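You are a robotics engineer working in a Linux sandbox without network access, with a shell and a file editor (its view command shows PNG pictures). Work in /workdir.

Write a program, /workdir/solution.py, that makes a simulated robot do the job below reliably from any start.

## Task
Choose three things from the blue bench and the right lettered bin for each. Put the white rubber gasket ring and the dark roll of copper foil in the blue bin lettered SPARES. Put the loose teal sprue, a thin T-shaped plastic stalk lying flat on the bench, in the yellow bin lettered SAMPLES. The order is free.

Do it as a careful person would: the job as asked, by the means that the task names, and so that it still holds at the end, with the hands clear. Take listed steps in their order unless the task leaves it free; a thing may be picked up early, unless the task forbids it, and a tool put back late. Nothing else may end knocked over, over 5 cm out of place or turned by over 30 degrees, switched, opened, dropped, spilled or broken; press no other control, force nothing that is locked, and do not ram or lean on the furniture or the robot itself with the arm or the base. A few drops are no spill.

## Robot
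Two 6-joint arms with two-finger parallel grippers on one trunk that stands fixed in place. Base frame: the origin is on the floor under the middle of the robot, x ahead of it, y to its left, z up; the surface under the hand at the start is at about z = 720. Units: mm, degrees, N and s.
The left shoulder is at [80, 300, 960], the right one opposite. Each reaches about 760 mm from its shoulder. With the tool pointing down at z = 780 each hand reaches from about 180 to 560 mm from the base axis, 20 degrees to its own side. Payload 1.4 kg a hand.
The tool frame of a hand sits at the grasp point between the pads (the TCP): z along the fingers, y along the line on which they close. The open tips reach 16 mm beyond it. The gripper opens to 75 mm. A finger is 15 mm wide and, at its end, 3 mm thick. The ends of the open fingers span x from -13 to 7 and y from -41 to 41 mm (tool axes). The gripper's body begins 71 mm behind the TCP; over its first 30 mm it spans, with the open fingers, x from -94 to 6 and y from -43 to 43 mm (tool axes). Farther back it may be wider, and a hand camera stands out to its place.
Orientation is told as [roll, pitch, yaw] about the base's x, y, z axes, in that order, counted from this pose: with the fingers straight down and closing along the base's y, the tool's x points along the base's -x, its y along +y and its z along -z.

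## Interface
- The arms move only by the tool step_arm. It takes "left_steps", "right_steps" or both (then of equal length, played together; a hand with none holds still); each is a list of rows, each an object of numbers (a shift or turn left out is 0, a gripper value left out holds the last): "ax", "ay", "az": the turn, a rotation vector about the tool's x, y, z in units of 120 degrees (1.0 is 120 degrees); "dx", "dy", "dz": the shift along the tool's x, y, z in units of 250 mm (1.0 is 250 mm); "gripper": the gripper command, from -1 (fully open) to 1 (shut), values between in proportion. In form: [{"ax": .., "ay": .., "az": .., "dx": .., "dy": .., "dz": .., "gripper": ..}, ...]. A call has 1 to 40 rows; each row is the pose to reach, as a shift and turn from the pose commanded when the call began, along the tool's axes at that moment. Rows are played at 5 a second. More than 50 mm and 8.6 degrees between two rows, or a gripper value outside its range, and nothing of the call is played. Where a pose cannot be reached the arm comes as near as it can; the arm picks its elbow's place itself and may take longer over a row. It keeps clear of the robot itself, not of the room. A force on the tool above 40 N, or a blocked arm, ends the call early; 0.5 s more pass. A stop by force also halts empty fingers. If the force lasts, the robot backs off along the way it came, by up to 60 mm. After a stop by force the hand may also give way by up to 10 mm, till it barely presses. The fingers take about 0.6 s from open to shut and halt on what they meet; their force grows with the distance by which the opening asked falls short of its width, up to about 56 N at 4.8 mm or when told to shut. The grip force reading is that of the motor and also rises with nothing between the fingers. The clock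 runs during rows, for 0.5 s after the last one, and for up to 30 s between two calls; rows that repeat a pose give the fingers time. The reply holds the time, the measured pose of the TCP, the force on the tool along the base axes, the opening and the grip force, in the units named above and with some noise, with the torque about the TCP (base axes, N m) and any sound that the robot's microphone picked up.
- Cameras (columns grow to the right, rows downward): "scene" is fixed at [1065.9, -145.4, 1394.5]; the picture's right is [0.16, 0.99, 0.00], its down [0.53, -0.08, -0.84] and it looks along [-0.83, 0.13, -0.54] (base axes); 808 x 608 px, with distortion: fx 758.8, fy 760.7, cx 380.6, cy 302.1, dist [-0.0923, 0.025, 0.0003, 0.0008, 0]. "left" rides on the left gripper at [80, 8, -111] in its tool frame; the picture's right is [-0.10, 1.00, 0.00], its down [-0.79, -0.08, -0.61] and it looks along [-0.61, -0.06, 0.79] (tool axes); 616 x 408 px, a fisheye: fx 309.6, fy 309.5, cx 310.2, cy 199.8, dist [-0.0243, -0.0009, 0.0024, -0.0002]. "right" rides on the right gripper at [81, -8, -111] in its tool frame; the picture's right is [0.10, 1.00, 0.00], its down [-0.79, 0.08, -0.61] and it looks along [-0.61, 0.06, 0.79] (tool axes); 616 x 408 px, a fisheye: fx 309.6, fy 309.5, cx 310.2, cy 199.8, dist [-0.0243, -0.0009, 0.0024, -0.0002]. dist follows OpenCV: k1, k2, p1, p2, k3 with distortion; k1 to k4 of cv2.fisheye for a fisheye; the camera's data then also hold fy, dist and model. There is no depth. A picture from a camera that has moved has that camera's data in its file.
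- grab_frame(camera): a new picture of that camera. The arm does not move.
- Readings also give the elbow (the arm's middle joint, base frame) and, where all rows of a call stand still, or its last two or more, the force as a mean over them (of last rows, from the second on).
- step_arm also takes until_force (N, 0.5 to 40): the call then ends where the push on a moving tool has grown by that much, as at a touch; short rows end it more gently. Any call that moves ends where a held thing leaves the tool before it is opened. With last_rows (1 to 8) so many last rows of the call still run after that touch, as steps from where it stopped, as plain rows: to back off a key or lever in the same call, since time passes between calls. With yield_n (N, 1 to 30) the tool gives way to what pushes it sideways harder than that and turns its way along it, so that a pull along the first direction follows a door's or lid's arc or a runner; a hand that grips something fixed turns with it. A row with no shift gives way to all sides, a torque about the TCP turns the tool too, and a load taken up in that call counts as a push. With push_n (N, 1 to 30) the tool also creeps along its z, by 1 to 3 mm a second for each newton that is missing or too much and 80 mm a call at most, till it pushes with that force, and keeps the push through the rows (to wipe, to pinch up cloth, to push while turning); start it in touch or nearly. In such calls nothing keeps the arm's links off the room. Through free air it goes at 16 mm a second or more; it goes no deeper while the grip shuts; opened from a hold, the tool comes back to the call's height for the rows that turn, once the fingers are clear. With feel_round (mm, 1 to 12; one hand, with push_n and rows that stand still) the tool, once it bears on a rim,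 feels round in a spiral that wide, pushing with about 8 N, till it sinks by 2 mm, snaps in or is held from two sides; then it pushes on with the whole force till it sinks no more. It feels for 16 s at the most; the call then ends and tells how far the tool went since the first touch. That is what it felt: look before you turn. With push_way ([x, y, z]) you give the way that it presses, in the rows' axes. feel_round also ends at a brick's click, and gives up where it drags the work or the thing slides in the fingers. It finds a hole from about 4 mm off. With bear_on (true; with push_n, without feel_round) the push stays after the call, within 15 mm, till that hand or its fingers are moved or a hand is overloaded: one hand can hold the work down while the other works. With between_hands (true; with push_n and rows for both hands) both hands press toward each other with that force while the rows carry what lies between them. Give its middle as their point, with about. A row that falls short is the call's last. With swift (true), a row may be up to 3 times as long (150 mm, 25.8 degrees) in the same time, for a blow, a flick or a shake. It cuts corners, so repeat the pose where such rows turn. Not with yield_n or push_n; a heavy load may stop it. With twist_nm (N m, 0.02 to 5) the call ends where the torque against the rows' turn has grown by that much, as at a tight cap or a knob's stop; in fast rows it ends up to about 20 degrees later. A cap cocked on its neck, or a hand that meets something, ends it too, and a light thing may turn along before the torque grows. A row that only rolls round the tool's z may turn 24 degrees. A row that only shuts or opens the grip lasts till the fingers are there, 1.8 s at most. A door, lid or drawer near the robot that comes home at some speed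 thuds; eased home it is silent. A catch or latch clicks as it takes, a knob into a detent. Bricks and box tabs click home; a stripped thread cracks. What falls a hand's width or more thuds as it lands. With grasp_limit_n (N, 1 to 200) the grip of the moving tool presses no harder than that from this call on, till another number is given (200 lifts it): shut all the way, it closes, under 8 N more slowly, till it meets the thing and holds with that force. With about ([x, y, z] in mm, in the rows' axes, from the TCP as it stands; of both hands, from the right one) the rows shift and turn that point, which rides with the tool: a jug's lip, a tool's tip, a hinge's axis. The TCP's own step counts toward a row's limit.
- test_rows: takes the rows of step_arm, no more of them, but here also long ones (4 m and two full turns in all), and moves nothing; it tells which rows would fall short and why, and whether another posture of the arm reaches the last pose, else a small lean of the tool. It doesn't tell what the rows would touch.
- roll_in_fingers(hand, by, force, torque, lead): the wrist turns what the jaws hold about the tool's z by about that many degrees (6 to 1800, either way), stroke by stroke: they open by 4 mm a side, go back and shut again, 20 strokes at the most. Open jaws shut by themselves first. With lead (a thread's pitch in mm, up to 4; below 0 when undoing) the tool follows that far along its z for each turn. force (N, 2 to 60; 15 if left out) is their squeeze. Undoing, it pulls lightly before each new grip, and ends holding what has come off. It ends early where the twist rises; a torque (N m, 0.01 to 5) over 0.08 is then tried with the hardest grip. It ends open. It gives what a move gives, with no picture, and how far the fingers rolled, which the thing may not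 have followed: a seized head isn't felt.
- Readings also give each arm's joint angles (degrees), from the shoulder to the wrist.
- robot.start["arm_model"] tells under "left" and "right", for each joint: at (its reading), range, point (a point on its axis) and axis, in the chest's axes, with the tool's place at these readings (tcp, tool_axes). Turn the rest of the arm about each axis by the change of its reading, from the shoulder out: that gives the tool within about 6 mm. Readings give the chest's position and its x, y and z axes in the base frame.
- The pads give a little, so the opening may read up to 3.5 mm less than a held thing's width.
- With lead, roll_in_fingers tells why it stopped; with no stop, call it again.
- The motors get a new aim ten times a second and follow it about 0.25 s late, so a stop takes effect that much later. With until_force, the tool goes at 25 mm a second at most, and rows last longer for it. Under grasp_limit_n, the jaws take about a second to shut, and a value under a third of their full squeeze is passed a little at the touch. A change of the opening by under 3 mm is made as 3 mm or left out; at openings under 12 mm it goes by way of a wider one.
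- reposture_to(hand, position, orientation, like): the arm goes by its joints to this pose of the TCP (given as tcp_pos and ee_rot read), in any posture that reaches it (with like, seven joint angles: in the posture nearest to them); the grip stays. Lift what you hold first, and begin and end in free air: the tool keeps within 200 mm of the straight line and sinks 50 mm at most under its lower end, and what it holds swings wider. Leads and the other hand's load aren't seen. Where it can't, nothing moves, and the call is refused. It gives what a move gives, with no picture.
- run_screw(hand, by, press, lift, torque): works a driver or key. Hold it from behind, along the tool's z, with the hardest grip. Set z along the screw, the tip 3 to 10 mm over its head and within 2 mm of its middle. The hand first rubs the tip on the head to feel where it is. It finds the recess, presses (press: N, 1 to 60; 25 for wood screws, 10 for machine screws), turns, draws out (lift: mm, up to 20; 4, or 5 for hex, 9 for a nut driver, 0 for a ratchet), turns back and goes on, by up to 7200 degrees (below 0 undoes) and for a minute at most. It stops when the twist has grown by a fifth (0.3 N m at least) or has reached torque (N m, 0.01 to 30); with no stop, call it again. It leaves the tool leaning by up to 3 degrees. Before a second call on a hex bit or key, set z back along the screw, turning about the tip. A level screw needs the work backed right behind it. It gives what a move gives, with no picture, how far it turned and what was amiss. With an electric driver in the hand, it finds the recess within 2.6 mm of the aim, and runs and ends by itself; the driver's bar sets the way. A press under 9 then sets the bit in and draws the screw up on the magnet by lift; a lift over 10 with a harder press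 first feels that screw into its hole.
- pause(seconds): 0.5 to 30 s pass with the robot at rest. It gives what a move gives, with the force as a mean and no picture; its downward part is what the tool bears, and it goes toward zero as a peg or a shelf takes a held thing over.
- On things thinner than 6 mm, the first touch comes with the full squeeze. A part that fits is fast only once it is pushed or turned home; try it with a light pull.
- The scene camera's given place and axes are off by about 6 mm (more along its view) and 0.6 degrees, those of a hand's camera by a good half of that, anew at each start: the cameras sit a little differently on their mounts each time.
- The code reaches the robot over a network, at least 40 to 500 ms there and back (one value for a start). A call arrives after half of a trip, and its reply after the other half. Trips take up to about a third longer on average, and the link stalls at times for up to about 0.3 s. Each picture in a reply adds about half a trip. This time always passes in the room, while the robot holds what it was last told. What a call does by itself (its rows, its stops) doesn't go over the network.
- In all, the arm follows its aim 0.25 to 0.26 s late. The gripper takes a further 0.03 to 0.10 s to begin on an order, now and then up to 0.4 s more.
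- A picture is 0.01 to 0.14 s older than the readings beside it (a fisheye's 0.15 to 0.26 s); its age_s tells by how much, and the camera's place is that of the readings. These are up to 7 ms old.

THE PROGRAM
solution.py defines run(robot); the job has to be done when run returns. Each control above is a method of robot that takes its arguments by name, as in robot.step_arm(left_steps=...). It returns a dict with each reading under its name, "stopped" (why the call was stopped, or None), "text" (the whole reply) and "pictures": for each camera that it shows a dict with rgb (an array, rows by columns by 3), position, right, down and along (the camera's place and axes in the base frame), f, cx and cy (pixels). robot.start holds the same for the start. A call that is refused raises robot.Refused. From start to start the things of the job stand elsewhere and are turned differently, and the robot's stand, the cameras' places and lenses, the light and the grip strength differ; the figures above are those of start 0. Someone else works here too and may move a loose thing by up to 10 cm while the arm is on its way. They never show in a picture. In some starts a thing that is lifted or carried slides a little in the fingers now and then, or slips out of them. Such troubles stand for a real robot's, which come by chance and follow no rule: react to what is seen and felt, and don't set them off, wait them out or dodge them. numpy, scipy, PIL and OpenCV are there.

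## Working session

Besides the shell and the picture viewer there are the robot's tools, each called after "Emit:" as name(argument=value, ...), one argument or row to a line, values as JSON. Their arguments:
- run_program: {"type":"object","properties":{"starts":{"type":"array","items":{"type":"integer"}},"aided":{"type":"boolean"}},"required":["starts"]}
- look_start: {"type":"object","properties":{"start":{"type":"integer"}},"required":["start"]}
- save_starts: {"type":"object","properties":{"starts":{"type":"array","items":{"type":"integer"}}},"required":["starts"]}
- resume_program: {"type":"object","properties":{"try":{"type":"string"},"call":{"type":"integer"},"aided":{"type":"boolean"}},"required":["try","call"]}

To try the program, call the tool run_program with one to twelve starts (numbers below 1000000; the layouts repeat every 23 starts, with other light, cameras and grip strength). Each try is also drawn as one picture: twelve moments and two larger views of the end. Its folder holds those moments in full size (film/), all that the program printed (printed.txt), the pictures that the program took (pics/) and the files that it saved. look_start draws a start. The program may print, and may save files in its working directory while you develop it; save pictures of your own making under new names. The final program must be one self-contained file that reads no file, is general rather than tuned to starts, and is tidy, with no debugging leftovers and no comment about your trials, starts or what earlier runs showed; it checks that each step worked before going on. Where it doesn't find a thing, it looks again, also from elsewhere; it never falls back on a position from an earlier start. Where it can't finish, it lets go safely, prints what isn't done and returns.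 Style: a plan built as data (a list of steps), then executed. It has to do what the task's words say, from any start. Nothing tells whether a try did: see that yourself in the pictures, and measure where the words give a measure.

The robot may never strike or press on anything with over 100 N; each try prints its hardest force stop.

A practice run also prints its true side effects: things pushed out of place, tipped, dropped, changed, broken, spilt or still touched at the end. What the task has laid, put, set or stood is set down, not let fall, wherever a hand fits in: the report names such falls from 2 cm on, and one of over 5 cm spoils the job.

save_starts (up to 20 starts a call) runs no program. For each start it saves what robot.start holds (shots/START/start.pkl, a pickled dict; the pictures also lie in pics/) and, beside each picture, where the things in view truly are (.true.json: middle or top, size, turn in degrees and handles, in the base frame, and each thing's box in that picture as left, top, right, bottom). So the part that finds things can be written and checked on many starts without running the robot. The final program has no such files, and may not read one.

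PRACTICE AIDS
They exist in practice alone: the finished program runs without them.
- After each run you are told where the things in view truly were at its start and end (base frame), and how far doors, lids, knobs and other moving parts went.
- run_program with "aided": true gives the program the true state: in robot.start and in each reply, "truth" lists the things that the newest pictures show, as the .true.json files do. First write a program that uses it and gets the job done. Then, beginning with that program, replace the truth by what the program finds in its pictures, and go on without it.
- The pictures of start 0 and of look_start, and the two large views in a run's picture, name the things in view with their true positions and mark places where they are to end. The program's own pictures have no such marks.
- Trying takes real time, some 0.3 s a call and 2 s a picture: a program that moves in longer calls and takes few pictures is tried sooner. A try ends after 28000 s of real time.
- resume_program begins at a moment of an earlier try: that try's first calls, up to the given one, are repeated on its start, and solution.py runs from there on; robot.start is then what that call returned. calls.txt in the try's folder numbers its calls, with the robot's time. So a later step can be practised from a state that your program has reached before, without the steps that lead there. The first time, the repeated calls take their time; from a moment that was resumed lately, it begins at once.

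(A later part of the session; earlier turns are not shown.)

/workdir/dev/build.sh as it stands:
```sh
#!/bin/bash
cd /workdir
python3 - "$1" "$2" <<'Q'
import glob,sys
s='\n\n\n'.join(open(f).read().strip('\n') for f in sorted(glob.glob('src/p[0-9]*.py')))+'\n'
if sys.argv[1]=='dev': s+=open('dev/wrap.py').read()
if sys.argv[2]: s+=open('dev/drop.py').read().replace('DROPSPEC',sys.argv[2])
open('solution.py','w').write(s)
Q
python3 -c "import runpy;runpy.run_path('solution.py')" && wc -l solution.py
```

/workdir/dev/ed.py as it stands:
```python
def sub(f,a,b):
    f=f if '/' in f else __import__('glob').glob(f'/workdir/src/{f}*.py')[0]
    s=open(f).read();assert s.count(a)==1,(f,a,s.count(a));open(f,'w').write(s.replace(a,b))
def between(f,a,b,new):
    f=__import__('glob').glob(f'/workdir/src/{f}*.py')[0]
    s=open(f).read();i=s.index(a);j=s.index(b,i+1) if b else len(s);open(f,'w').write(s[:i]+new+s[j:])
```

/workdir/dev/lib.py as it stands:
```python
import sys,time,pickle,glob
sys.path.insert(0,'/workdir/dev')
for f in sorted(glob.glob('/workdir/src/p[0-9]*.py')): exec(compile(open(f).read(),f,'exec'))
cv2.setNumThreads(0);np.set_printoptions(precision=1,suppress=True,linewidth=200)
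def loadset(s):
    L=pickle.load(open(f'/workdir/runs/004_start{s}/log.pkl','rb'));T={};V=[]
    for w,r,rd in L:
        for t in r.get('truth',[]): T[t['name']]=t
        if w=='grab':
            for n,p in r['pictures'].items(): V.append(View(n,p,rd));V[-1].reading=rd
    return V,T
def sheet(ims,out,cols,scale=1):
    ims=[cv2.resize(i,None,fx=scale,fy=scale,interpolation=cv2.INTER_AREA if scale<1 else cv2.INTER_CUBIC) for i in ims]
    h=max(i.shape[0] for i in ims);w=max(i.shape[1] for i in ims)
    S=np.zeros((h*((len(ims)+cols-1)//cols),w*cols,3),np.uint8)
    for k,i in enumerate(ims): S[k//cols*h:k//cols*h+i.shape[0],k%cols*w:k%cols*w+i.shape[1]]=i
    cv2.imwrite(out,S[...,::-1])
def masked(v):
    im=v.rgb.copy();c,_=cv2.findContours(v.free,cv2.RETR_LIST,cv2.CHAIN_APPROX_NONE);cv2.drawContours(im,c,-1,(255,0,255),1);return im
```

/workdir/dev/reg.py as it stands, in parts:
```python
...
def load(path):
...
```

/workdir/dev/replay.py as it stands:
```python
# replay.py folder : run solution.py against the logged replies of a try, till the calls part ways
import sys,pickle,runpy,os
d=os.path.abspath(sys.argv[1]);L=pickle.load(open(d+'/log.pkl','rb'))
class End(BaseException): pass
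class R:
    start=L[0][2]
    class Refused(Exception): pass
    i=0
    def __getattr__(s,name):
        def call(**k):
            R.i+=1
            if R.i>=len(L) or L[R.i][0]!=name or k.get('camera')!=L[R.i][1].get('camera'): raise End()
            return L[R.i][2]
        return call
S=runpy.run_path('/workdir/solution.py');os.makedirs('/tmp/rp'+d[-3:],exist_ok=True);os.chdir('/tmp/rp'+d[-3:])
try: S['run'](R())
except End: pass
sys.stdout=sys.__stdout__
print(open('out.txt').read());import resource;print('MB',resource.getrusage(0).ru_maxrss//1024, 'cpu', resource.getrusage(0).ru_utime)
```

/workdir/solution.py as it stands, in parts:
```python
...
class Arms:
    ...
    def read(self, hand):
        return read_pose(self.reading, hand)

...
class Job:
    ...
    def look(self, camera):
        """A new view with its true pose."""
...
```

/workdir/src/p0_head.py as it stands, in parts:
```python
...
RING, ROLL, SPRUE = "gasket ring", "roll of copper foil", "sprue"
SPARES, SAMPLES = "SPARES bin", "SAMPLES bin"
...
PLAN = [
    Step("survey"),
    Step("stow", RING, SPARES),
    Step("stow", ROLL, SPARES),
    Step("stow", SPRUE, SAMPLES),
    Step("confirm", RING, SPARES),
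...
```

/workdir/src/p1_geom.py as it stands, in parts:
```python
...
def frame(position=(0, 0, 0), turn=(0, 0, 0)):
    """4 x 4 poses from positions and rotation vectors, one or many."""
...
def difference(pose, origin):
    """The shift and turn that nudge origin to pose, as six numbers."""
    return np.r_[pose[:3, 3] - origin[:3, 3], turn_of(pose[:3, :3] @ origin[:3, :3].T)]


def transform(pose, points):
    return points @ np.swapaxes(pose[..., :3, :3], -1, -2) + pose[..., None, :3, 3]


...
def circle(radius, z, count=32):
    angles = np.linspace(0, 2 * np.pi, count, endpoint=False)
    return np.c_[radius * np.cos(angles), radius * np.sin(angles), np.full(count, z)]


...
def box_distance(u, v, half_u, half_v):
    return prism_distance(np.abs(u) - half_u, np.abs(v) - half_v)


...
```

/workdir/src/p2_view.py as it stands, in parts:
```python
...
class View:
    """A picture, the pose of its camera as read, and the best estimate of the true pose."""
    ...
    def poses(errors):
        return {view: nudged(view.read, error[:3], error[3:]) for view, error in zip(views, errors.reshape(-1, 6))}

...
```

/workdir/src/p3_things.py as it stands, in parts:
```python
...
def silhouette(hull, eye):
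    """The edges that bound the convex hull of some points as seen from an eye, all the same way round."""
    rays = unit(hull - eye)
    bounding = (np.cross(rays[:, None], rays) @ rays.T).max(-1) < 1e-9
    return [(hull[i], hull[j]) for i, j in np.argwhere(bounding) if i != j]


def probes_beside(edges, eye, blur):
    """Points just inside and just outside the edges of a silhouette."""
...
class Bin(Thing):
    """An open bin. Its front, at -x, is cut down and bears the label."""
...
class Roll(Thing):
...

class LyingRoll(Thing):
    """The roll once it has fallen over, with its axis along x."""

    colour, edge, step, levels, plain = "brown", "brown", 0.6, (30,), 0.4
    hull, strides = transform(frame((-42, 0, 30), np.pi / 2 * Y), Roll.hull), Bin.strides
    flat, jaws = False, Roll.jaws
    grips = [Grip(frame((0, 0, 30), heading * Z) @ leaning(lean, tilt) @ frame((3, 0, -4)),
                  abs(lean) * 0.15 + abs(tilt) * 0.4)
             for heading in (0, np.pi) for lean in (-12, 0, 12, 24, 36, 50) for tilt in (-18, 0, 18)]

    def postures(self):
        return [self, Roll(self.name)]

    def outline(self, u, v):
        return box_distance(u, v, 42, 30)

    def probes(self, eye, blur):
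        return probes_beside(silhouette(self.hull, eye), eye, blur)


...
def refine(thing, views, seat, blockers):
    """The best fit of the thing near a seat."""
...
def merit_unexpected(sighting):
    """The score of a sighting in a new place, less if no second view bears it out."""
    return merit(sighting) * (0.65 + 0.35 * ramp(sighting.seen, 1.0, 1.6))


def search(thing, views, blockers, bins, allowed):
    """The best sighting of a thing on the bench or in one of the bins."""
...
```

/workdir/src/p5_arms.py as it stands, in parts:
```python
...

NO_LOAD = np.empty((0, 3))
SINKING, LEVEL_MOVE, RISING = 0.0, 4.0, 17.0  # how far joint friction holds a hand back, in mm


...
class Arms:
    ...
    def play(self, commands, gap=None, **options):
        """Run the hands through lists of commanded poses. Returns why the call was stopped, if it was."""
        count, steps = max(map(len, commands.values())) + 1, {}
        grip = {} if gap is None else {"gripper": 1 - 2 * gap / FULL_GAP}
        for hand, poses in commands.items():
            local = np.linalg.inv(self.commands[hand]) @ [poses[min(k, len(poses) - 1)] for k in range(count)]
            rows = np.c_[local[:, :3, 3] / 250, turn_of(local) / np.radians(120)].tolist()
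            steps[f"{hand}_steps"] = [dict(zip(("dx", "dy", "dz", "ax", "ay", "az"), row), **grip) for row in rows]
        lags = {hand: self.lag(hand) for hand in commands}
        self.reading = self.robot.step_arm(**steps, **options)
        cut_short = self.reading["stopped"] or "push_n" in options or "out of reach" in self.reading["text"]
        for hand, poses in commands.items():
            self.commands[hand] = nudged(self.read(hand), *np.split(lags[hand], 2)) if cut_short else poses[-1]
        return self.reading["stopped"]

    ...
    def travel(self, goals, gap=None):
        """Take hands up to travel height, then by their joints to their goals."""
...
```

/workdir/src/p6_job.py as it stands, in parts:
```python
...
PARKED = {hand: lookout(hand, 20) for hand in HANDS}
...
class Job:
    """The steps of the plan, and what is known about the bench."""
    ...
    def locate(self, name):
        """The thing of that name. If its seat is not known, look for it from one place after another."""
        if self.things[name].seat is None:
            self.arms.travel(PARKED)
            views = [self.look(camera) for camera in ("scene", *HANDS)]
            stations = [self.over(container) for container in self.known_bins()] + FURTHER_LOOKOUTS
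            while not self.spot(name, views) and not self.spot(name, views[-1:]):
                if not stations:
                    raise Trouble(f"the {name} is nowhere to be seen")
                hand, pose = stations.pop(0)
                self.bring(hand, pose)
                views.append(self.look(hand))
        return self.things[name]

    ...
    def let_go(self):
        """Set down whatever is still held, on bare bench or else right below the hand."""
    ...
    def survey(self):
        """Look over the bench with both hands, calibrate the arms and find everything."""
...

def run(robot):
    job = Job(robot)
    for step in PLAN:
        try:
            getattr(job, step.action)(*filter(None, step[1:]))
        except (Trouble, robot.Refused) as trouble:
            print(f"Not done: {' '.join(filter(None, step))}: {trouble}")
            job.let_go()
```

View /workdir/view/a.png

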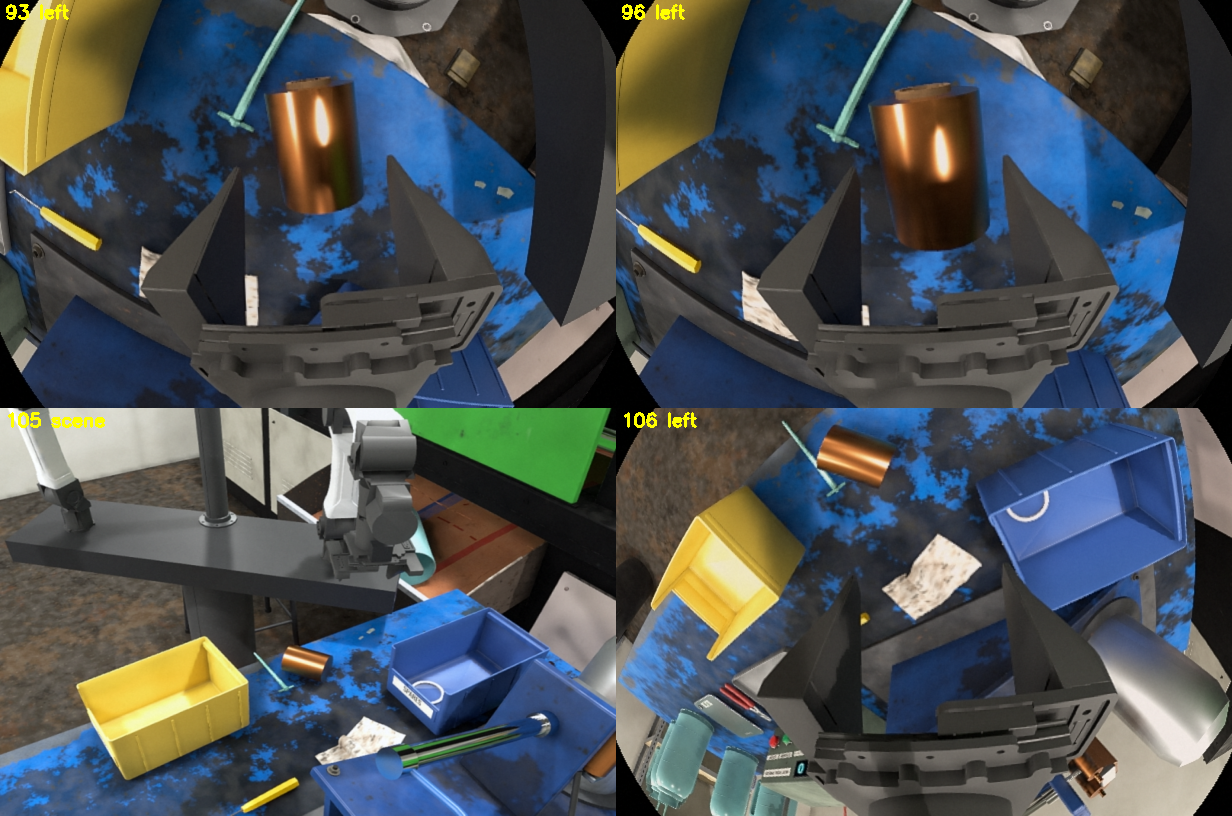

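```bash
cd /workdir && cat > dev/cap.py <<'P'
# cap.py folder out.pkl : replay and save every registered look (without maps), the truth and the things' seats
import sys,pickle,runpy,os,numpy as np
d=os.path.abspath(sys.argv[1]);L=pickle.load(open(d+'/log.pkl','rb'));out=os.path.abspath(sys.argv[2])
class End(BaseException): pass
class R:
    start=L[0][2]
    class Refused(Exception): pass
    i=0
    def __getattr__(s,name):
        def call(**k):
            R.i+=1
            if R.i>=len(L) or L[R.i][0]!=name or k.get('camera')!=L[R.i][1].get('camera'): raise End()
            return L[R.i][2]
        return call
S={'__name__':'sol'};exec(compile(open('/workdir/solution.py').read(),'solution.py','exec'),S)
os.makedirs('/tmp/rp'+d[-3:],exist_ok=True);os.chdir('/tmp/rp'+d[-3:])
rec=[];look=S['Job'].look;keep={}
def spy(s,camera):
    v=look(s,camera);keep['area']=s.area
    rec.append(dict(n=R.i+1,camera=camera,picture=L[R.i][2]['pictures'][camera],reading=s.arms.reading,pose=v.pose,read=v.read,matched=v.matched,free=v.free,
        truth=dict(s.robot.truth),seats={n:t.seat for n,t in s.things.items()},held=s.hold and s.hold.thing.name))
    return v
S['Job'].look=spy
try: S['run'](R())
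except End: pass
sys.stdout=sys.__stdout__
pickle.dump((rec,keep['area']),open(out,'wb'));print(d[-3:],len(rec),R.i,len(L))
P
mkdir -p caps; (python3 dev/cap.py runs/016_start225 caps/225.pkl > o1 2>&1 & (python3 dev/cap.py runs/016_start226 caps/226.pkl; python3 dev/cap.py runs/016_start228 caps/228.pkl) > o2 2>&1; wait); tail -n2 o1 o2
```

```text
==> o1 <==
Trying again, as the left hand was stopped in row 6 (left hand): the held thing left the tool; the commanded pose is now the measured one
225 62 193 194

==> o2 <==
Trying again, as the roll of copper foil moved
228 36 138 139
```

```bash
cd /workdir && cat > dev/e7.py <<'P'
import sys; sys.path.insert(0,'/workdir/dev')
from ed import *
between('p3','class LyingRoll(Thing):','    flat, jaws = False, Roll.jaws','''class LyingRoll(Thing):
    """The roll once it has fallen over, with its axis along x. Its flanks mirror the bench and look dark."""

    colour, edge, levels, strides = "brown", "paint", (38,), Bin.strides
    hull = transform(frame((0, 0, 30), np.pi / 2 * Y), np.r_[circle(30, -40, 16), circle(30, 40, 16)])
''')
sub('p3','''        return box_distance(u, v, 42, 30)

    def probes(self, eye, blur):
        return probes_beside(silhouette(self.hull, eye), eye, blur)
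''','''        return box_distance(u, v, 41, 30)

    def probes(self, eye, blur):
        inner, outer, _ = probes_beside(silhouette(self.hull, eye), eye, blur)
        return inner * [0.85, 0.4, 0.4] + 21 * Z, inner, outer

    def contrast(self, shades):
        return np.maximum(shades[:, 2] - shades[:, 1], 0)
''')
P
python3 dev/e7.py; cat > dev/t40.py <<'P'
exec(open('/workdir/dev/lib.py').read())
exec(sys.argv[1])
def load(s):
    rec,area=pickle.load(open(f'/workdir/caps/{s}.pkl','rb'))
    for r in rec:
        v=View(r['camera'],r['picture'],r['reading']);v.pose,v.free,v.matched=r['pose'],r['free'],r['matched'];r['v']=v
    return rec,area
for s in sys.argv[2:]:
    rec,area=load(s);groups={}
    bins=[Bin(SAMPLES,'yellow'),Bin(SPARES,'blue')]
    for b in bins: b.seat=rec[-1]['seats'][b.name]
    for r in rec:
        t=r['truth'][ROLL]
        if r['held']!=ROLL and t['centre'][2]<770: groups.setdefault((*np.round(np.array(t['centre'][:2])/6),t['tilt']>45),[]).append(r)
    for key,g in groups.items():
        t=g[0]['truth'][ROLL];print(s,t['centre'],t['yaw'],t['tilt'],[r['n'] for r in g])
        if key[2]:
            L=LyingRoll(ROLL);seat=frame(np.r_[t['centre'][:2],t['centre'][2]-30],np.radians(t['yaw']+90)*Z);out=[]
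            for r in g:
                q=refine(L,[r['v']],seat,bins)
                if q.seen>0.5: out.append(f"{r['camera'][0]}{q.score:.2f}({q.seat[0,3]-seat[0,3]:.0f},{q.seat[1,3]-seat[1,3]:.0f},{np.degrees(difference(q.seat,seat)[5]):.0f})")
            print('    ',*out)
        for k in range(0,min(len(g),9),3):
            V=[r['v'] for r in g[k:k+3]];out=[]
            for T in (Roll(ROLL),LyingRoll(ROLL)):
                q=search(T,V,bins,bins,area)
                out.append(f"{type(T).__name__} {merit_unexpected(q):.2f} "+('-' if q.seat is None else f"off{np.linalg.norm(q.seat[:2,3]-t['centre'][:2]):.0f}"))
            print('      search',[v.camera[0] for v in V],*out)
P
ls caps; (python3 dev/t40.py pass 225 > o1 2>&1 & python3 dev/t40.py pass 226 228 > o2 2>&1; wait); cat o1 o2
```

```text
225.pkl
226.pkl
228.pkl
225 [310.0, 327.0, 762.0] -59.0 0 [21, 22, 27, 30, 35, 36, 46, 49, 50, 54, 56]
      search ['l', 's', 'l'] Roll 0.54 off3 LyingRoll 0.23 off55
      search ['l', 'l', 's'] Roll 0.54 off3 LyingRoll 0.20 off59
      search ['l', 'l', 's'] Roll 0.86 off4 LyingRoll 0.22 off66
225 [307.0, 297.0, 750.0] -8.0 90 [66, 67, 68, 70, 72, 74, 77, 80, 83, 86, 88, 89, 93, 94, 96, 97]
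     s0.70(-5,-2,4) l0.82(-3,2,-1) r0.79(-2,6,-2) l0.85(-4,3,1) l0.64(-4,4,1) s0.68(-5,-2,3) l0.73(-2,5,-2) l0.75(-3,2,1)
      search ['s', 'l', 'r'] Roll 0.22 off313 LyingRoll 0.73 off4
      search ['l', 'l', 'l'] Roll 0.33 off350 LyingRoll 0.20 off375
      search ['r', 'l', 'r'] Roll 0.25 off90 LyingRoll 0.49 off11
225 [309.0, 295.0, 750.0] -10.0 90 [105, 106, 107, 109, 111, 113, 116, 119, 122, 125, 127, 128, 129, 133, 134, 136, 137]
     s0.63(-5,0,0) l0.78(-3,4,-2) r0.75(-3,6,-2) l0.82(-4,3,1) l0.60(-4,5,-1) s0.63(-5,1,-0) s0.63(-5,0,0) l0.70(-3,6,-1) l0.69(-3,3,-2)
      search ['s', 'l', 'r'] Roll 0.24 off315 LyingRoll 0.69 off5
      search ['l', 'l', 'l'] Roll 0.30 off349 LyingRoll 0.21 off371
      search ['r', 'l', 'r'] Roll 0.25 off37 LyingRoll 0.48 off9
225 [259.0, 609.0, 754.0] -135.0 90 [154, 157, 158, 163, 166, 170, 171, 181, 183, 184, 186, 187, 189, 190, 192, 193]
     l0.65(-2,2,-0) s0.90(-2,2,1) s0.90(-2,2,1) s0.90(-2,2,1) l0.53(-5,-0,0) s0.90(-2,2,1) l0.53(-5,0,-0) s0.90(-2,2,1) s0.90(-2,2,1)
      search ['l', 'l', 's'] Roll 0.18 off227 LyingRoll 0.72 off3
      search ['l', 'l', 'l'] Roll 0.21 off594 LyingRoll 0.12 off640
      search ['s', 'l', 'l'] Roll 0.24 off228 LyingRoll 0.56 off3
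226 [463.0, -7.0, 762.0] 74.0 0 [21, 22, 27, 30, 34, 35, 45, 47, 48, 50, 51, 55, 57]
      search ['l', 's', 'l'] Roll 0.51 off6 LyingRoll 0.38 off20
      search ['l', 'l', 's'] Roll 0.52 off6 LyingRoll 0.41 off23
      search ['l', 'l', 's'] Roll 0.52 off6 LyingRoll 0.41 off23
226 [445.0, -9.0, 750.0] 100.0 90 [67, 68, 69, 71, 72, 76, 78, 79]
     s0.64(-7,-2,-1) l0.65(-5,-3,-2) r0.69(-6,-4,6) l0.74(-5,4,1) s0.64(-7,-2,1) l0.70(-6,2,0) l0.72(-6,1,2)
      search ['s', 'l', 'r'] Roll 0.30 off617 LyingRoll 0.65 off7
      search ['l', 's', 'l'] Roll 0.26 off318 LyingRoll 0.61 off7
      search ['l', 's'] Roll 0.27 off318 LyingRoll 0.61 off6
226 [578.0, 292.0, 754.0] 162.0 90 [96, 100, 101, 106, 109, 113, 114, 124, 128, 129, 131, 132, 135, 136]
     l0.62(-13,12,-2) r0.74(-9,12,-6) l0.62(-12,10,3) l0.60(-11,9,2)
      search ['l', 'r', 's'] Roll 0.28 off821 LyingRoll 0.60 off17
      search ['r', 'r', 'r'] Roll 0.16 off439 LyingRoll 0.12 off492
      search ['s', 'r', 'l'] Roll 0.26 off246 LyingRoll 0.38 off14
228 [514.0, -23.0, 762.0] 45.0 0 [22, 23, 28, 32, 36, 37, 47, 50, 51, 55, 57]
      search ['l', 's', 'l'] Roll 0.54 off10 LyingRoll 0.36 off21
      search ['l', 'l', 's'] Roll 0.57 off10 LyingRoll 0.40 off22
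      search ['l', 'l', 's'] Roll 0.66 off11 LyingRoll 0.37 off21
228 [490.0, -2.0, 750.0] 73.0 90 [67, 68, 69, 71, 72, 76, 78]
     s0.87(-10,-2,1) r0.72(-9,-2,5) s0.87(-10,-2,1) l0.75(-9,-1,-2) l0.75(-9,-2,-1)
      search ['s', 'l', 'r'] Roll 0.17 off199 LyingRoll 0.79 off10
      search ['l', 's', 'l'] Roll 0.37 off15 LyingRoll 0.78 off9
      search ['l'] Roll 0.23 off44 LyingRoll 0.49 off10
228 [439.0, 174.0, 754.0] 69.0 90 [95, 99, 100, 102, 103, 108, 111, 115, 116, 126, 130, 131, 133, 134, 137, 138]
     s0.71(-10,-1,1) s0.71(-10,-1,1) s0.72(-10,-1,1) l0.70(-8,1,-2) l0.73(-9,0,-2) s0.72(-10,-1,1)
      search ['l', 'r', 's'] Roll 0.23 off261 LyingRoll 0.70 off11
      search ['r', 's', 'r'] Roll 0.23 off261 LyingRoll 0.55 off11
      search ['r', 'r', 's'] Roll 0.25 off561 LyingRoll 0.44 off9
```

```bash
cd /workdir && cat > dev/e8.py <<'P'
import sys; sys.path.insert(0,'/workdir/dev')
from ed import *
sub('p5','''        count, steps = max(map(len, commands.values())) + 1, {}
''','''        count, steps = max(map(len, commands.values())) + 1, {}
        if count > LONGEST_CALL:
            return (self.play({hand: poses[:count // 2] for hand, poses in commands.items()}, gap)
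                    or self.play({hand: poses[count // 2:] or poses[-1:] for hand, poses in commands.items()}, gap))
''')
sub('p5','''NO_LOAD = np.empty((0, 3))
''','''NO_LOAD = np.empty((0, 3))
LONGEST_CALL = 26                             # in rows, so that no call turns a hand by half a turn
''')
sub('p6','''        if self.things[name].seat is None:
            self.arms.travel(PARKED)
''','''        if self.area is None:
            self.survey()
        if self.things[name].seat is None:
            self.arms.travel(PARKED)
''')
between('p6','def run(robot):',None,'''def run(robot):
    job, failures = Job(robot), (Trouble, robot.Refused, ValueError, cv2.error)
    for step in PLAN:
        try:
            getattr(job, step.action)(*filter(None, step[1:]))
        except failures as trouble:
            print(f"Not done: {' '.join(filter(None, step))}: {trouble}")
            with contextlib.suppress(*failures):
                job.let_go()
''')
P
python3 dev/e8.py && dev/build.sh dev && python3 dev/replay.py runs/015_start222 2>&1 | tail -3
```

```text
1544 solution.py
 64 137.6 r n 6 at[ 302.1 -387.  1008.7] lag[-2.5 -0.2  2.6 -0.5 -1.  -0.8] F[0.2, 0.1, -0.4] w0.0 g45.6   

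MB 424 cpu 50.470289
```

Emit:
run_program(
  starts=[1000,1001,1002,1003,1004,1005,1006,1007],
)

```text
start 1000: the program ran to its end; ended at 269 s after 116 calls; force stops 0; side effects: none; picture: runs/017_start1000/film.png
truly, at the start (base frame, mm): gasket ring middle [405.0, 315.0, 723.0]; spares bin middle [476.0, 103.0, 782.0], turned 96.0 degrees; roll of copper foil middle [537.0, -38.0, 762.0], turned 161.0 degrees; plastic sprue middle [389.0, -117.0, 723.0], turned -90.0 degrees; sample bin middle [497.0, -358.0, 782.0], turned -20.0 degrees; gasket pick middle [657.0, -302.0, 728.0], turned -86.0 degrees; white rag middle [645.0, -88.0, 724.0], its own corners [[658.0, -6.0, 728.0], [702.0, -151.0, 722.0], [618.0, -160.0, 724.0], [583.0, -38.0, 723.0]], 91% lying open; gasket tray middle [715.0, -530.0, 731.0], turned -90.0 degrees
truly, at the end (base frame, mm): gasket ring middle [435.0, 81.0, 727.0]; spares bin middle [476.0, 103.0, 782.0], turned 96.0 degrees; roll of copper foil middle [526.0, 92.0, 766.0], turned 169.0 degrees; plastic sprue middle [491.0, -368.0, 727.0], turned -20.0 degrees; sample bin middle [497.0, -358.0, 782.0], turned -20.0 degrees
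truly, parts that move: heat switch of the foil press turns from 0 (shut) to 90 (open) degrees: 90 at the start, 90 to 90 on the way, 90 at the end; power switch of the foil press turns from 0 (shut) to 90 (open) degrees: 90 at the start, 90 to 90 on the way, 90 at the end; heated die of the foil press slides from 0 (shut) to 56 (open) mm: -0 at the start, -0 to -0 on the way, -0 at the end; dwell switch of the foil press turns from 0 (shut) to 90 (open) degrees: 0 at the start, 0 to 0 on the way, 0 at the end

start 1001: the program ran to its end; ended at 274 s after 127 calls; force stops 0; side effects: none; picture: runs/017_start1001/film.png
truly, at the start (base frame, mm): gasket ring middle [455.0, 415.0, 723.0]; spares bin middle [500.0, 245.0, 782.0], turned 72.0 degrees; roll of copper foil middle [563.0, -16.0, 762.0], turned 93.0 degrees; plastic sprue middle [439.0, -17.0, 723.0], turned -90.0 degrees; sample bin middle [467.0, -261.0, 782.0], turned -172.0 degrees; gasket pick middle [707.0, -202.0, 728.0], turned -86.0 degrees; gasket tray middle [765.0, -430.0, 731.0], turned -90.0 degrees
truly, at the end (base frame, mm): gasket ring middle [451.0, 243.0, 727.0]; spares bin middle [500.0, 245.0, 782.0], turned 72.0 degrees; roll of copper foil middle [545.0, 241.0, 766.0], turned -159.0 degrees; plastic sprue middle [464.0, -248.0, 727.0], turned -172.0 degrees; sample bin middle [467.0, -261.0, 782.0], turned -172.0 degrees
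truly, parts that move: heated die of the foil press slides from 0 (shut) to 56 (open) mm: -0 at the start, -0 to -0 on the way, -0 at the end; power switch of the foil press turns from 0 (shut) to 90 (open) degrees: 90 at the start, 90 to 90 on the way, 90 at the end; heat switch of the foil press turns from 0 (shut) to 90 (open) degrees: 90 at the start, 90 to 90 on the way, 90 at the end
Trying again, as the roll of copper foil is not where it was

start 1002: the program ran to its end; ended at 251 s after 114 calls; force stops 0; side effects: none; picture: runs/017_start1002/film.png
truly, at the start (base frame, mm): gasket ring middle [405.0, 315.0, 723.0]; spares bin middle [526.0, 181.0, 782.0], turned -174.0 degrees; roll of copper foil middle [506.0, -95.0, 762.0], turned 19.0 degrees; plastic sprue middle [389.0, -117.0, 723.0], turned -90.0 degrees; sample bin middle [478.0, -277.0, 782.0], turned -79.0 degrees; gasket pick middle [657.0, -302.0, 728.0], turned -86.0 degrees; white rag middle [645.0, -88.0, 724.0], its own corners [[658.0, -6.0, 728.0], [702.0, -151.0, 722.0], [618.0, -160.0, 724.0], [583.0, -38.0, 723.0]], 91% lying open; gasket tray middle [715.0, -530.0, 731.0], turned -90.0 degrees
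truly, at the end (base frame, mm): gasket ring middle [502.0, 233.0, 727.0]; spares bin middle [526.0, 181.0, 782.0], turned -174.0 degrees; roll of copper foil middle [552.0, 160.0, 766.0], turned 69.0 degrees; plastic sprue middle [466.0, -281.0, 727.0], turned -79.0 degrees; sample bin middle [478.0, -277.0, 782.0], turned -79.0 degrees
truly, parts that move: power switch of the foil press turns from 0 (shut) to 90 (open) degrees: 90 at the start, 90 to 90 on the way, 90 at the end; heat switch of the foil press turns from 0 (shut) to 90 (open) degrees: 90 at the start, 90 to 90 on the way, 90 at the end; heated die of the foil press slides from 0 (shut) to 56 (open) mm: -0 at the start, -0 to -0 on the way, -0 at the end

start 1003: the program ran to its end; ended at 260 s after 115 calls; force stops 0; side effects: none; picture: runs/017_start1003/film.png
truly, at the start (base frame, mm): gasket ring middle [405.0, 315.0, 723.0]; spares bin middle [565.0, 170.0, 782.0], turned 76.0 degrees; roll of copper foil middle [527.0, -70.0, 762.0], turned 165.0 degrees; plastic sprue middle [389.0, -117.0, 723.0], turned -90.0 degrees; sample bin middle [446.0, -326.0, 782.0], turned -70.0 degrees; gasket pick middle [657.0, -302.0, 728.0], turned -86.0 degrees; white rag middle [645.0, -88.0, 724.0], its own corners [[658.0, -6.0, 728.0], [702.0, -151.0, 722.0], [618.0, -160.0, 724.0], [583.0, -38.0, 723.0]], 91% lying open; gasket tray middle [715.0, -530.0, 731.0], turned -90.0 degrees
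truly, at the end (base frame, mm): gasket ring middle [516.0, 163.0, 727.0]; spares bin middle [565.0, 170.0, 782.0], turned 76.0 degrees; roll of copper foil middle [602.0, 185.0, 766.0], turned -104.0 degrees; plastic sprue middle [436.0, -331.0, 727.0], turned -71.0 degrees; sample bin middle [446.0, -326.0, 782.0], turned -71.0 degrees
truly, parts that move: power switch of the foil press turns from 0 (shut) to 90 (open) degrees: 90 at the start, 90 to 90 on the way, 90 at the end; heat switch of the foil press turns from 0 (shut) to 90 (open) degrees: 90 at the start, 90 to 90 on the way, 90 at the end; heated die of the foil press slides from 0 (shut) to 56 (open) mm: -0 at the start, -0 to -0 on the way, -0 at the end

start 1004: the program ran to its end; ended at 244 s after 114 calls; force stops 0; side effects: none; picture: runs/017_start1004/film.png
truly, at the start (base frame, mm): gasket ring middle [405.0, 365.0, 723.0]; spares bin middle [461.0, 241.0, 782.0], turned -98.0 degrees; roll of copper foil middle [526.0, 1.0, 762.0], turned -45.0 degrees; plastic sprue middle [389.0, -67.0, 723.0], turned -90.0 degrees; sample bin middle [417.0, -246.0, 782.0], turned -174.0 degrees; gasket pick middle [657.0, -252.0, 728.0], turned -86.0 degrees; white rag middle [645.0, -38.0, 724.0], its own corners [[658.0, 44.0, 728.0], [702.0, -101.0, 722.0], [618.0, -110.0, 724.0], [583.0, 12.0, 723.0]], 91% lying open; gasket tray middle [715.0, -480.0, 731.0], turned -90.0 degrees
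truly, at the end (base frame, mm): gasket ring middle [401.0, 231.0, 727.0]; spares bin middle [461.0, 241.0, 782.0], turned -98.0 degrees; roll of copper foil middle [487.0, 254.0, 766.0], turned 53.0 degrees; plastic sprue middle [396.0, -234.0, 727.0], turned -174.0 degrees; sample bin middle [417.0, -246.0, 782.0], turned -174.0 degrees
truly, parts that move: power switch of the foil press turns from 0 (shut) to 90 (open) degrees: 90 at the start, 90 to 90 on the way, 90 at the end; heat switch of the foil press turns from 0 (shut) to 90 (open) degrees: 90 at the start, 90 to 90 on the way, 90 at the end; dwell switch of the foil press turns from 0 (shut) to 90 (open) degrees: 0 at the start, 0 to 0 on the way, 0 at the end; heated die of the foil press slides from 0 (shut) to 56 (open) mm: -0 at the start, -0 to -0 on the way, -0 at the end

start 1005: the program ran to its end; ended at 258 s after 113 calls; force stops 0; side effects: none; picture: runs/017_start1005/film.png
truly, at the start (base frame, mm): gasket ring middle [405.0, 315.0, 723.0]; spares bin middle [517.0, 186.0, 782.0], turned -179.0 degrees; roll of copper foil middle [530.0, -111.0, 762.0], turned 77.0 degrees; plastic sprue middle [389.0, -117.0, 723.0], turned -90.0 degrees; sample bin middle [499.0, -279.0, 782.0], turned -91.0 degrees; gasket pick middle [657.0, -302.0, 728.0], turned -86.0 degrees; white rag middle [645.0, -88.0, 724.0], its own corners [[658.0, -6.0, 728.0], [702.0, -151.0, 722.0], [618.0, -160.0, 724.0], [583.0, -38.0, 723.0]], 91% lying open; gasket tray middle [715.0, -530.0, 731.0], turned -90.0 degrees
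truly, at the end (base frame, mm): gasket ring middle [503.0, 241.0, 727.0]; spares bin middle [517.0, 186.0, 782.0], turned -179.0 degrees; roll of copper foil middle [538.0, 161.0, 766.0], turned 121.0 degrees; plastic sprue middle [486.0, -280.0, 727.0], turned -91.0 degrees; sample bin middle [499.0, -279.0, 782.0], turned -91.0 degrees
truly, parts that move: power switch of the foil press turns from 0 (shut) to 90 (open) degrees: 90 at the start, 90 to 90 on the way, 90 at the end; heat switch of the foil press turns from 0 (shut) to 90 (open) degrees: 90 at the start, 90 to 90 on the way, 90 at the end; heated die of the foil press slides from 0 (shut) to 56 (open) mm: -0 at the start, -0 to -0 on the way, -0 at the end

start 1006: the program ran to its end; ended at 268 s after 129 calls; force stops 0; side effects: none; picture: runs/017_start1006/film.png
truly, at the start (base frame, mm): gasket ring middle [405.0, 365.0, 723.0]; spares bin middle [534.0, 198.0, 782.0], turned -56.0 degrees; roll of copper foil middle [507.0, 9.0, 762.0], turned -60.0 degrees; plastic sprue middle [389.0, -67.0, 723.0], turned -90.0 degrees; sample bin middle [464.0, -337.0, 782.0], turned -123.0 degrees; gasket pick middle [657.0, -252.0, 728.0], turned -86.0 degrees; white rag middle [645.0, -38.0, 724.0], its own corners [[658.0, 44.0, 728.0], [702.0, -101.0, 722.0], [618.0, -110.0, 724.0], [583.0, 12.0, 723.0]], 91% lying open; gasket tray middle [715.0, -480.0, 731.0], turned -90.0 degrees
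truly, at the end (base frame, mm): gasket ring middle [496.0, 150.0, 727.0]; spares bin middle [533.0, 199.0, 782.0], turned -56.0 degrees; roll of copper foil middle [567.0, 204.0, 766.0], turned -158.0 degrees; plastic sprue middle [451.0, -329.0, 727.0], turned -123.0 degrees; sample bin middle [464.0, -337.0, 782.0], turned -123.0 degrees
truly, parts that move: power switch of the foil press turns from 0 (shut) to 90 (open) degrees: 90 at the start, 90 to 90 on the way, 90 at the end; heat switch of the foil press turns from 0 (shut) to 90 (open) degrees: 90 at the start, 90 to 90 on the way, 90 at the end; dwell switch of the foil press turns from 0 (shut) to 90 (open) degrees: 0 at the start, 0 to 0 on the way, 0 at the end; heated die of the foil press slides from 0 (shut) to 56 (open) mm: -0 at the start, -0 to -0 on the way, -0 at the end
Trying again, as the roll of copper foil is not where it was

start 1007: the program ran to its end; ended at 257 s after 110 calls; force stops 0; side effects: none; picture: runs/017_start1007/film.png
truly, at the start (base frame, mm): gasket ring middle [28.0, 545.0, 723.0]; spares bin middle [288.0, 580.0, 782.0], turned 44.0 degrees; roll of copper foil middle [310.0, 327.0, 762.0], turned -59.0 degrees; plastic sprue middle [323.0, 228.0, 723.0], turned -45.0 degrees; sample bin middle [508.0, 105.0, 782.0], turned 48.0 degrees; white rag middle [483.0, 429.0, 724.0], its own corners [[434.0, 497.0, 728.0], [567.0, 425.0, 722.0], [515.0, 359.0, 724.0], [403.0, 421.0, 723.0]], 91% lying open; gasket pick middle [643.0, 286.0, 728.0], turned -41.0 degrees; heated die of the foil press middle [560.0, 684.0, 977.0], slid to -0.0 (shut 0.0, open 56.0)
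truly, at the end (base frame, mm): gasket ring middle [322.0, 522.0, 727.0]; spares bin middle [289.0, 580.0, 782.0], turned 44.0 degrees; roll of copper foil middle [288.0, 603.0, 766.0], turned -59.0 degrees; plastic sprue middle [516.0, 83.0, 727.0], turned -131.0 degrees; sample bin middle [508.0, 105.0, 782.0], turned 49.0 degrees; white rag middle [483.0, 429.0, 724.0], its own corners [[434.0, 497.0, 728.0], [567.0, 425.0, 722.0], [515.0, 359.0, 724.0], [403.0, 421.0, 723.0]], 91% lying open; heated die of the foil press middle [560.0, 684.0, 977.0], slid to -0.0 (shut 0.0, open 56.0); gasket pick middle [643.0, 286.0, 728.0], turned -41.0 degrees
truly, parts that move: heated die of the foil press slides from 0 (shut) to 56 (open) mm: -0 at the start, -0 to -0 on the way, -0 at the end; power switch of the foil press turns from 0 (shut) to 90 (open) degrees: 90 at the start, 90 to 90 on the way, 90 at the end; heat switch of the foil press turns from 0 (shut) to 90 (open) degrees: 90 at the start, 90 to 90 on the way, 90 at the end; left red cupboard door turns from 0 (shut) to 105 (open) degrees: 0 at the start, 0 to 0 on the way, 0 at the end
```

View /workdir/runs/017_start1006/film.png

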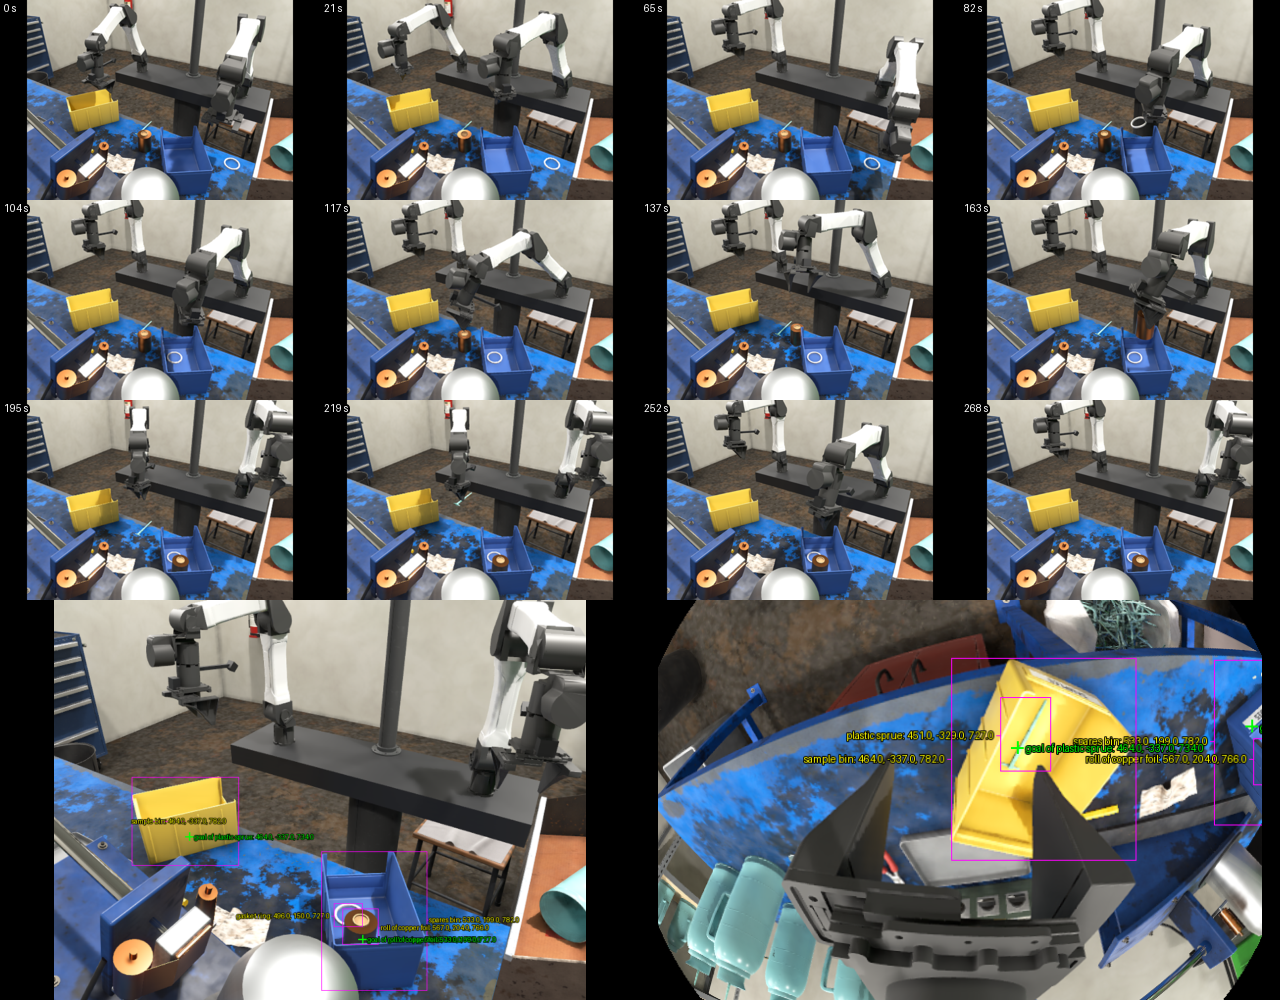

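```bash
cd /workdir && cat > dev/sum.py <<'P'
# one line per run: grips, misses, forces, unmatched views, lowest scores
import glob,sys,re,numpy as np
for d in sorted(glob.glob('/workdir/runs/'+sys.argv[1]+'*')):
    t=open(d+'/out.txt').read()
    grips=re.findall(r"w([\d.]+) g([\d.]+) (3\.5|0) \['grasp",t)
    F=np.array([[float(x) for x in m.split(',')] for m in re.findall(r'F\[([^\]]*)\]',t)])
    miss=np.array([[float(x) for x in m.split()] for m in re.findall(r'miss \[([^\]]*)\]',t)])
    plans=re.findall(r'PLAN (\w)\w*.*? (left|right) cost (\d+) lean (-?\d+) tilt (-?\d+)',t)
    print(d.split('start')[-1],' '.join(f'{w}/{g}' for w,g,_ in grips),'| Fz',F[:,2].max(),'|F|',np.linalg.norm(F,axis=1).max().round(),'xy miss',np.linalg.norm(miss[:,:2],axis=1).max().round(),'| unm',t.count('UNMATCHED'),'/',t.count(' view '),'|',' '.join(f'{a}{h[0]}{c}:{l},{k}' for a,h,c,l,k in plans),'| stop',t.count('stopped in'),re.findall(r'cpu (\d+).* MB (\d+)',t))
P
python3 dev/sum.py 017
```

```text
1000 4.7/7.8 59.4/41.0 5.8/24.2 | Fz 6.3 |F| 15.0 xy miss 6.0 | unm 3 / 29 | gl31:-10,0 rl47:30,0 sr10:0,0 | stop 1 [('73', '390')]
1001 4.8/6.8 59.2/41.6 5.6/27.6 | Fz 6.0 |F| 14.0 xy miss 5.0 | unm 3 / 32 | gl26:-10,0 rl20:30,0 rl16:24,0 sr12:10,0 | stop 1 [('75', '390')]
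1002 4.7/6.6 59.0/40.8 5.5/27.9 | Fz 6.4 |F| 15.0 xy miss 5.0 | unm 5 / 28 | gl33:-10,0 rl23:30,0 sr8:10,0 | stop 1 [('68', '389')]
1003 4.3/9.7 59.1/42.9 5.7/23.9 | Fz 5.9 |F| 15.0 xy miss 9.0 | unm 3 / 29 | gl54:0,0 rl42:36,0 sr8:10,0 | stop 1 [('71', '390')]
1004 4.3/8.2 59.0/41.0 5.8/26.0 | Fz 5.8 |F| 12.0 xy miss 4.0 | unm 5 / 29 | gl29:-10,0 rl19:24,0 sr22:10,-12 | stop 0 [('68', '390')]
1005 4.5/8.2 59.3/40.6 5.6/25.6 | Fz 6.4 |F| 15.0 xy miss 6.0 | unm 6 / 28 | gl32:-10,0 rl29:36,0 sr8:10,0 | stop 1 [('68', '389')]
1006 4.8/7.5 59.2/40.1 5.6/23.6 | Fz 6.1 |F| 9.0 xy miss 6.0 | unm 2 / 33 | gl30:-10,0 rl21:24,0 rl20:24,0 sr8:10,0 | stop 1 [('81', '389')]
1007 4.5/7.9 59.1/41.1 5.7/26.3 | Fz 6.7 |F| 8.0 xy miss 7.0 | unm 6 / 32 | gl30:-10,0 rl16:24,0 sl27:20,0 | stop 0 [('83', '390')]
```

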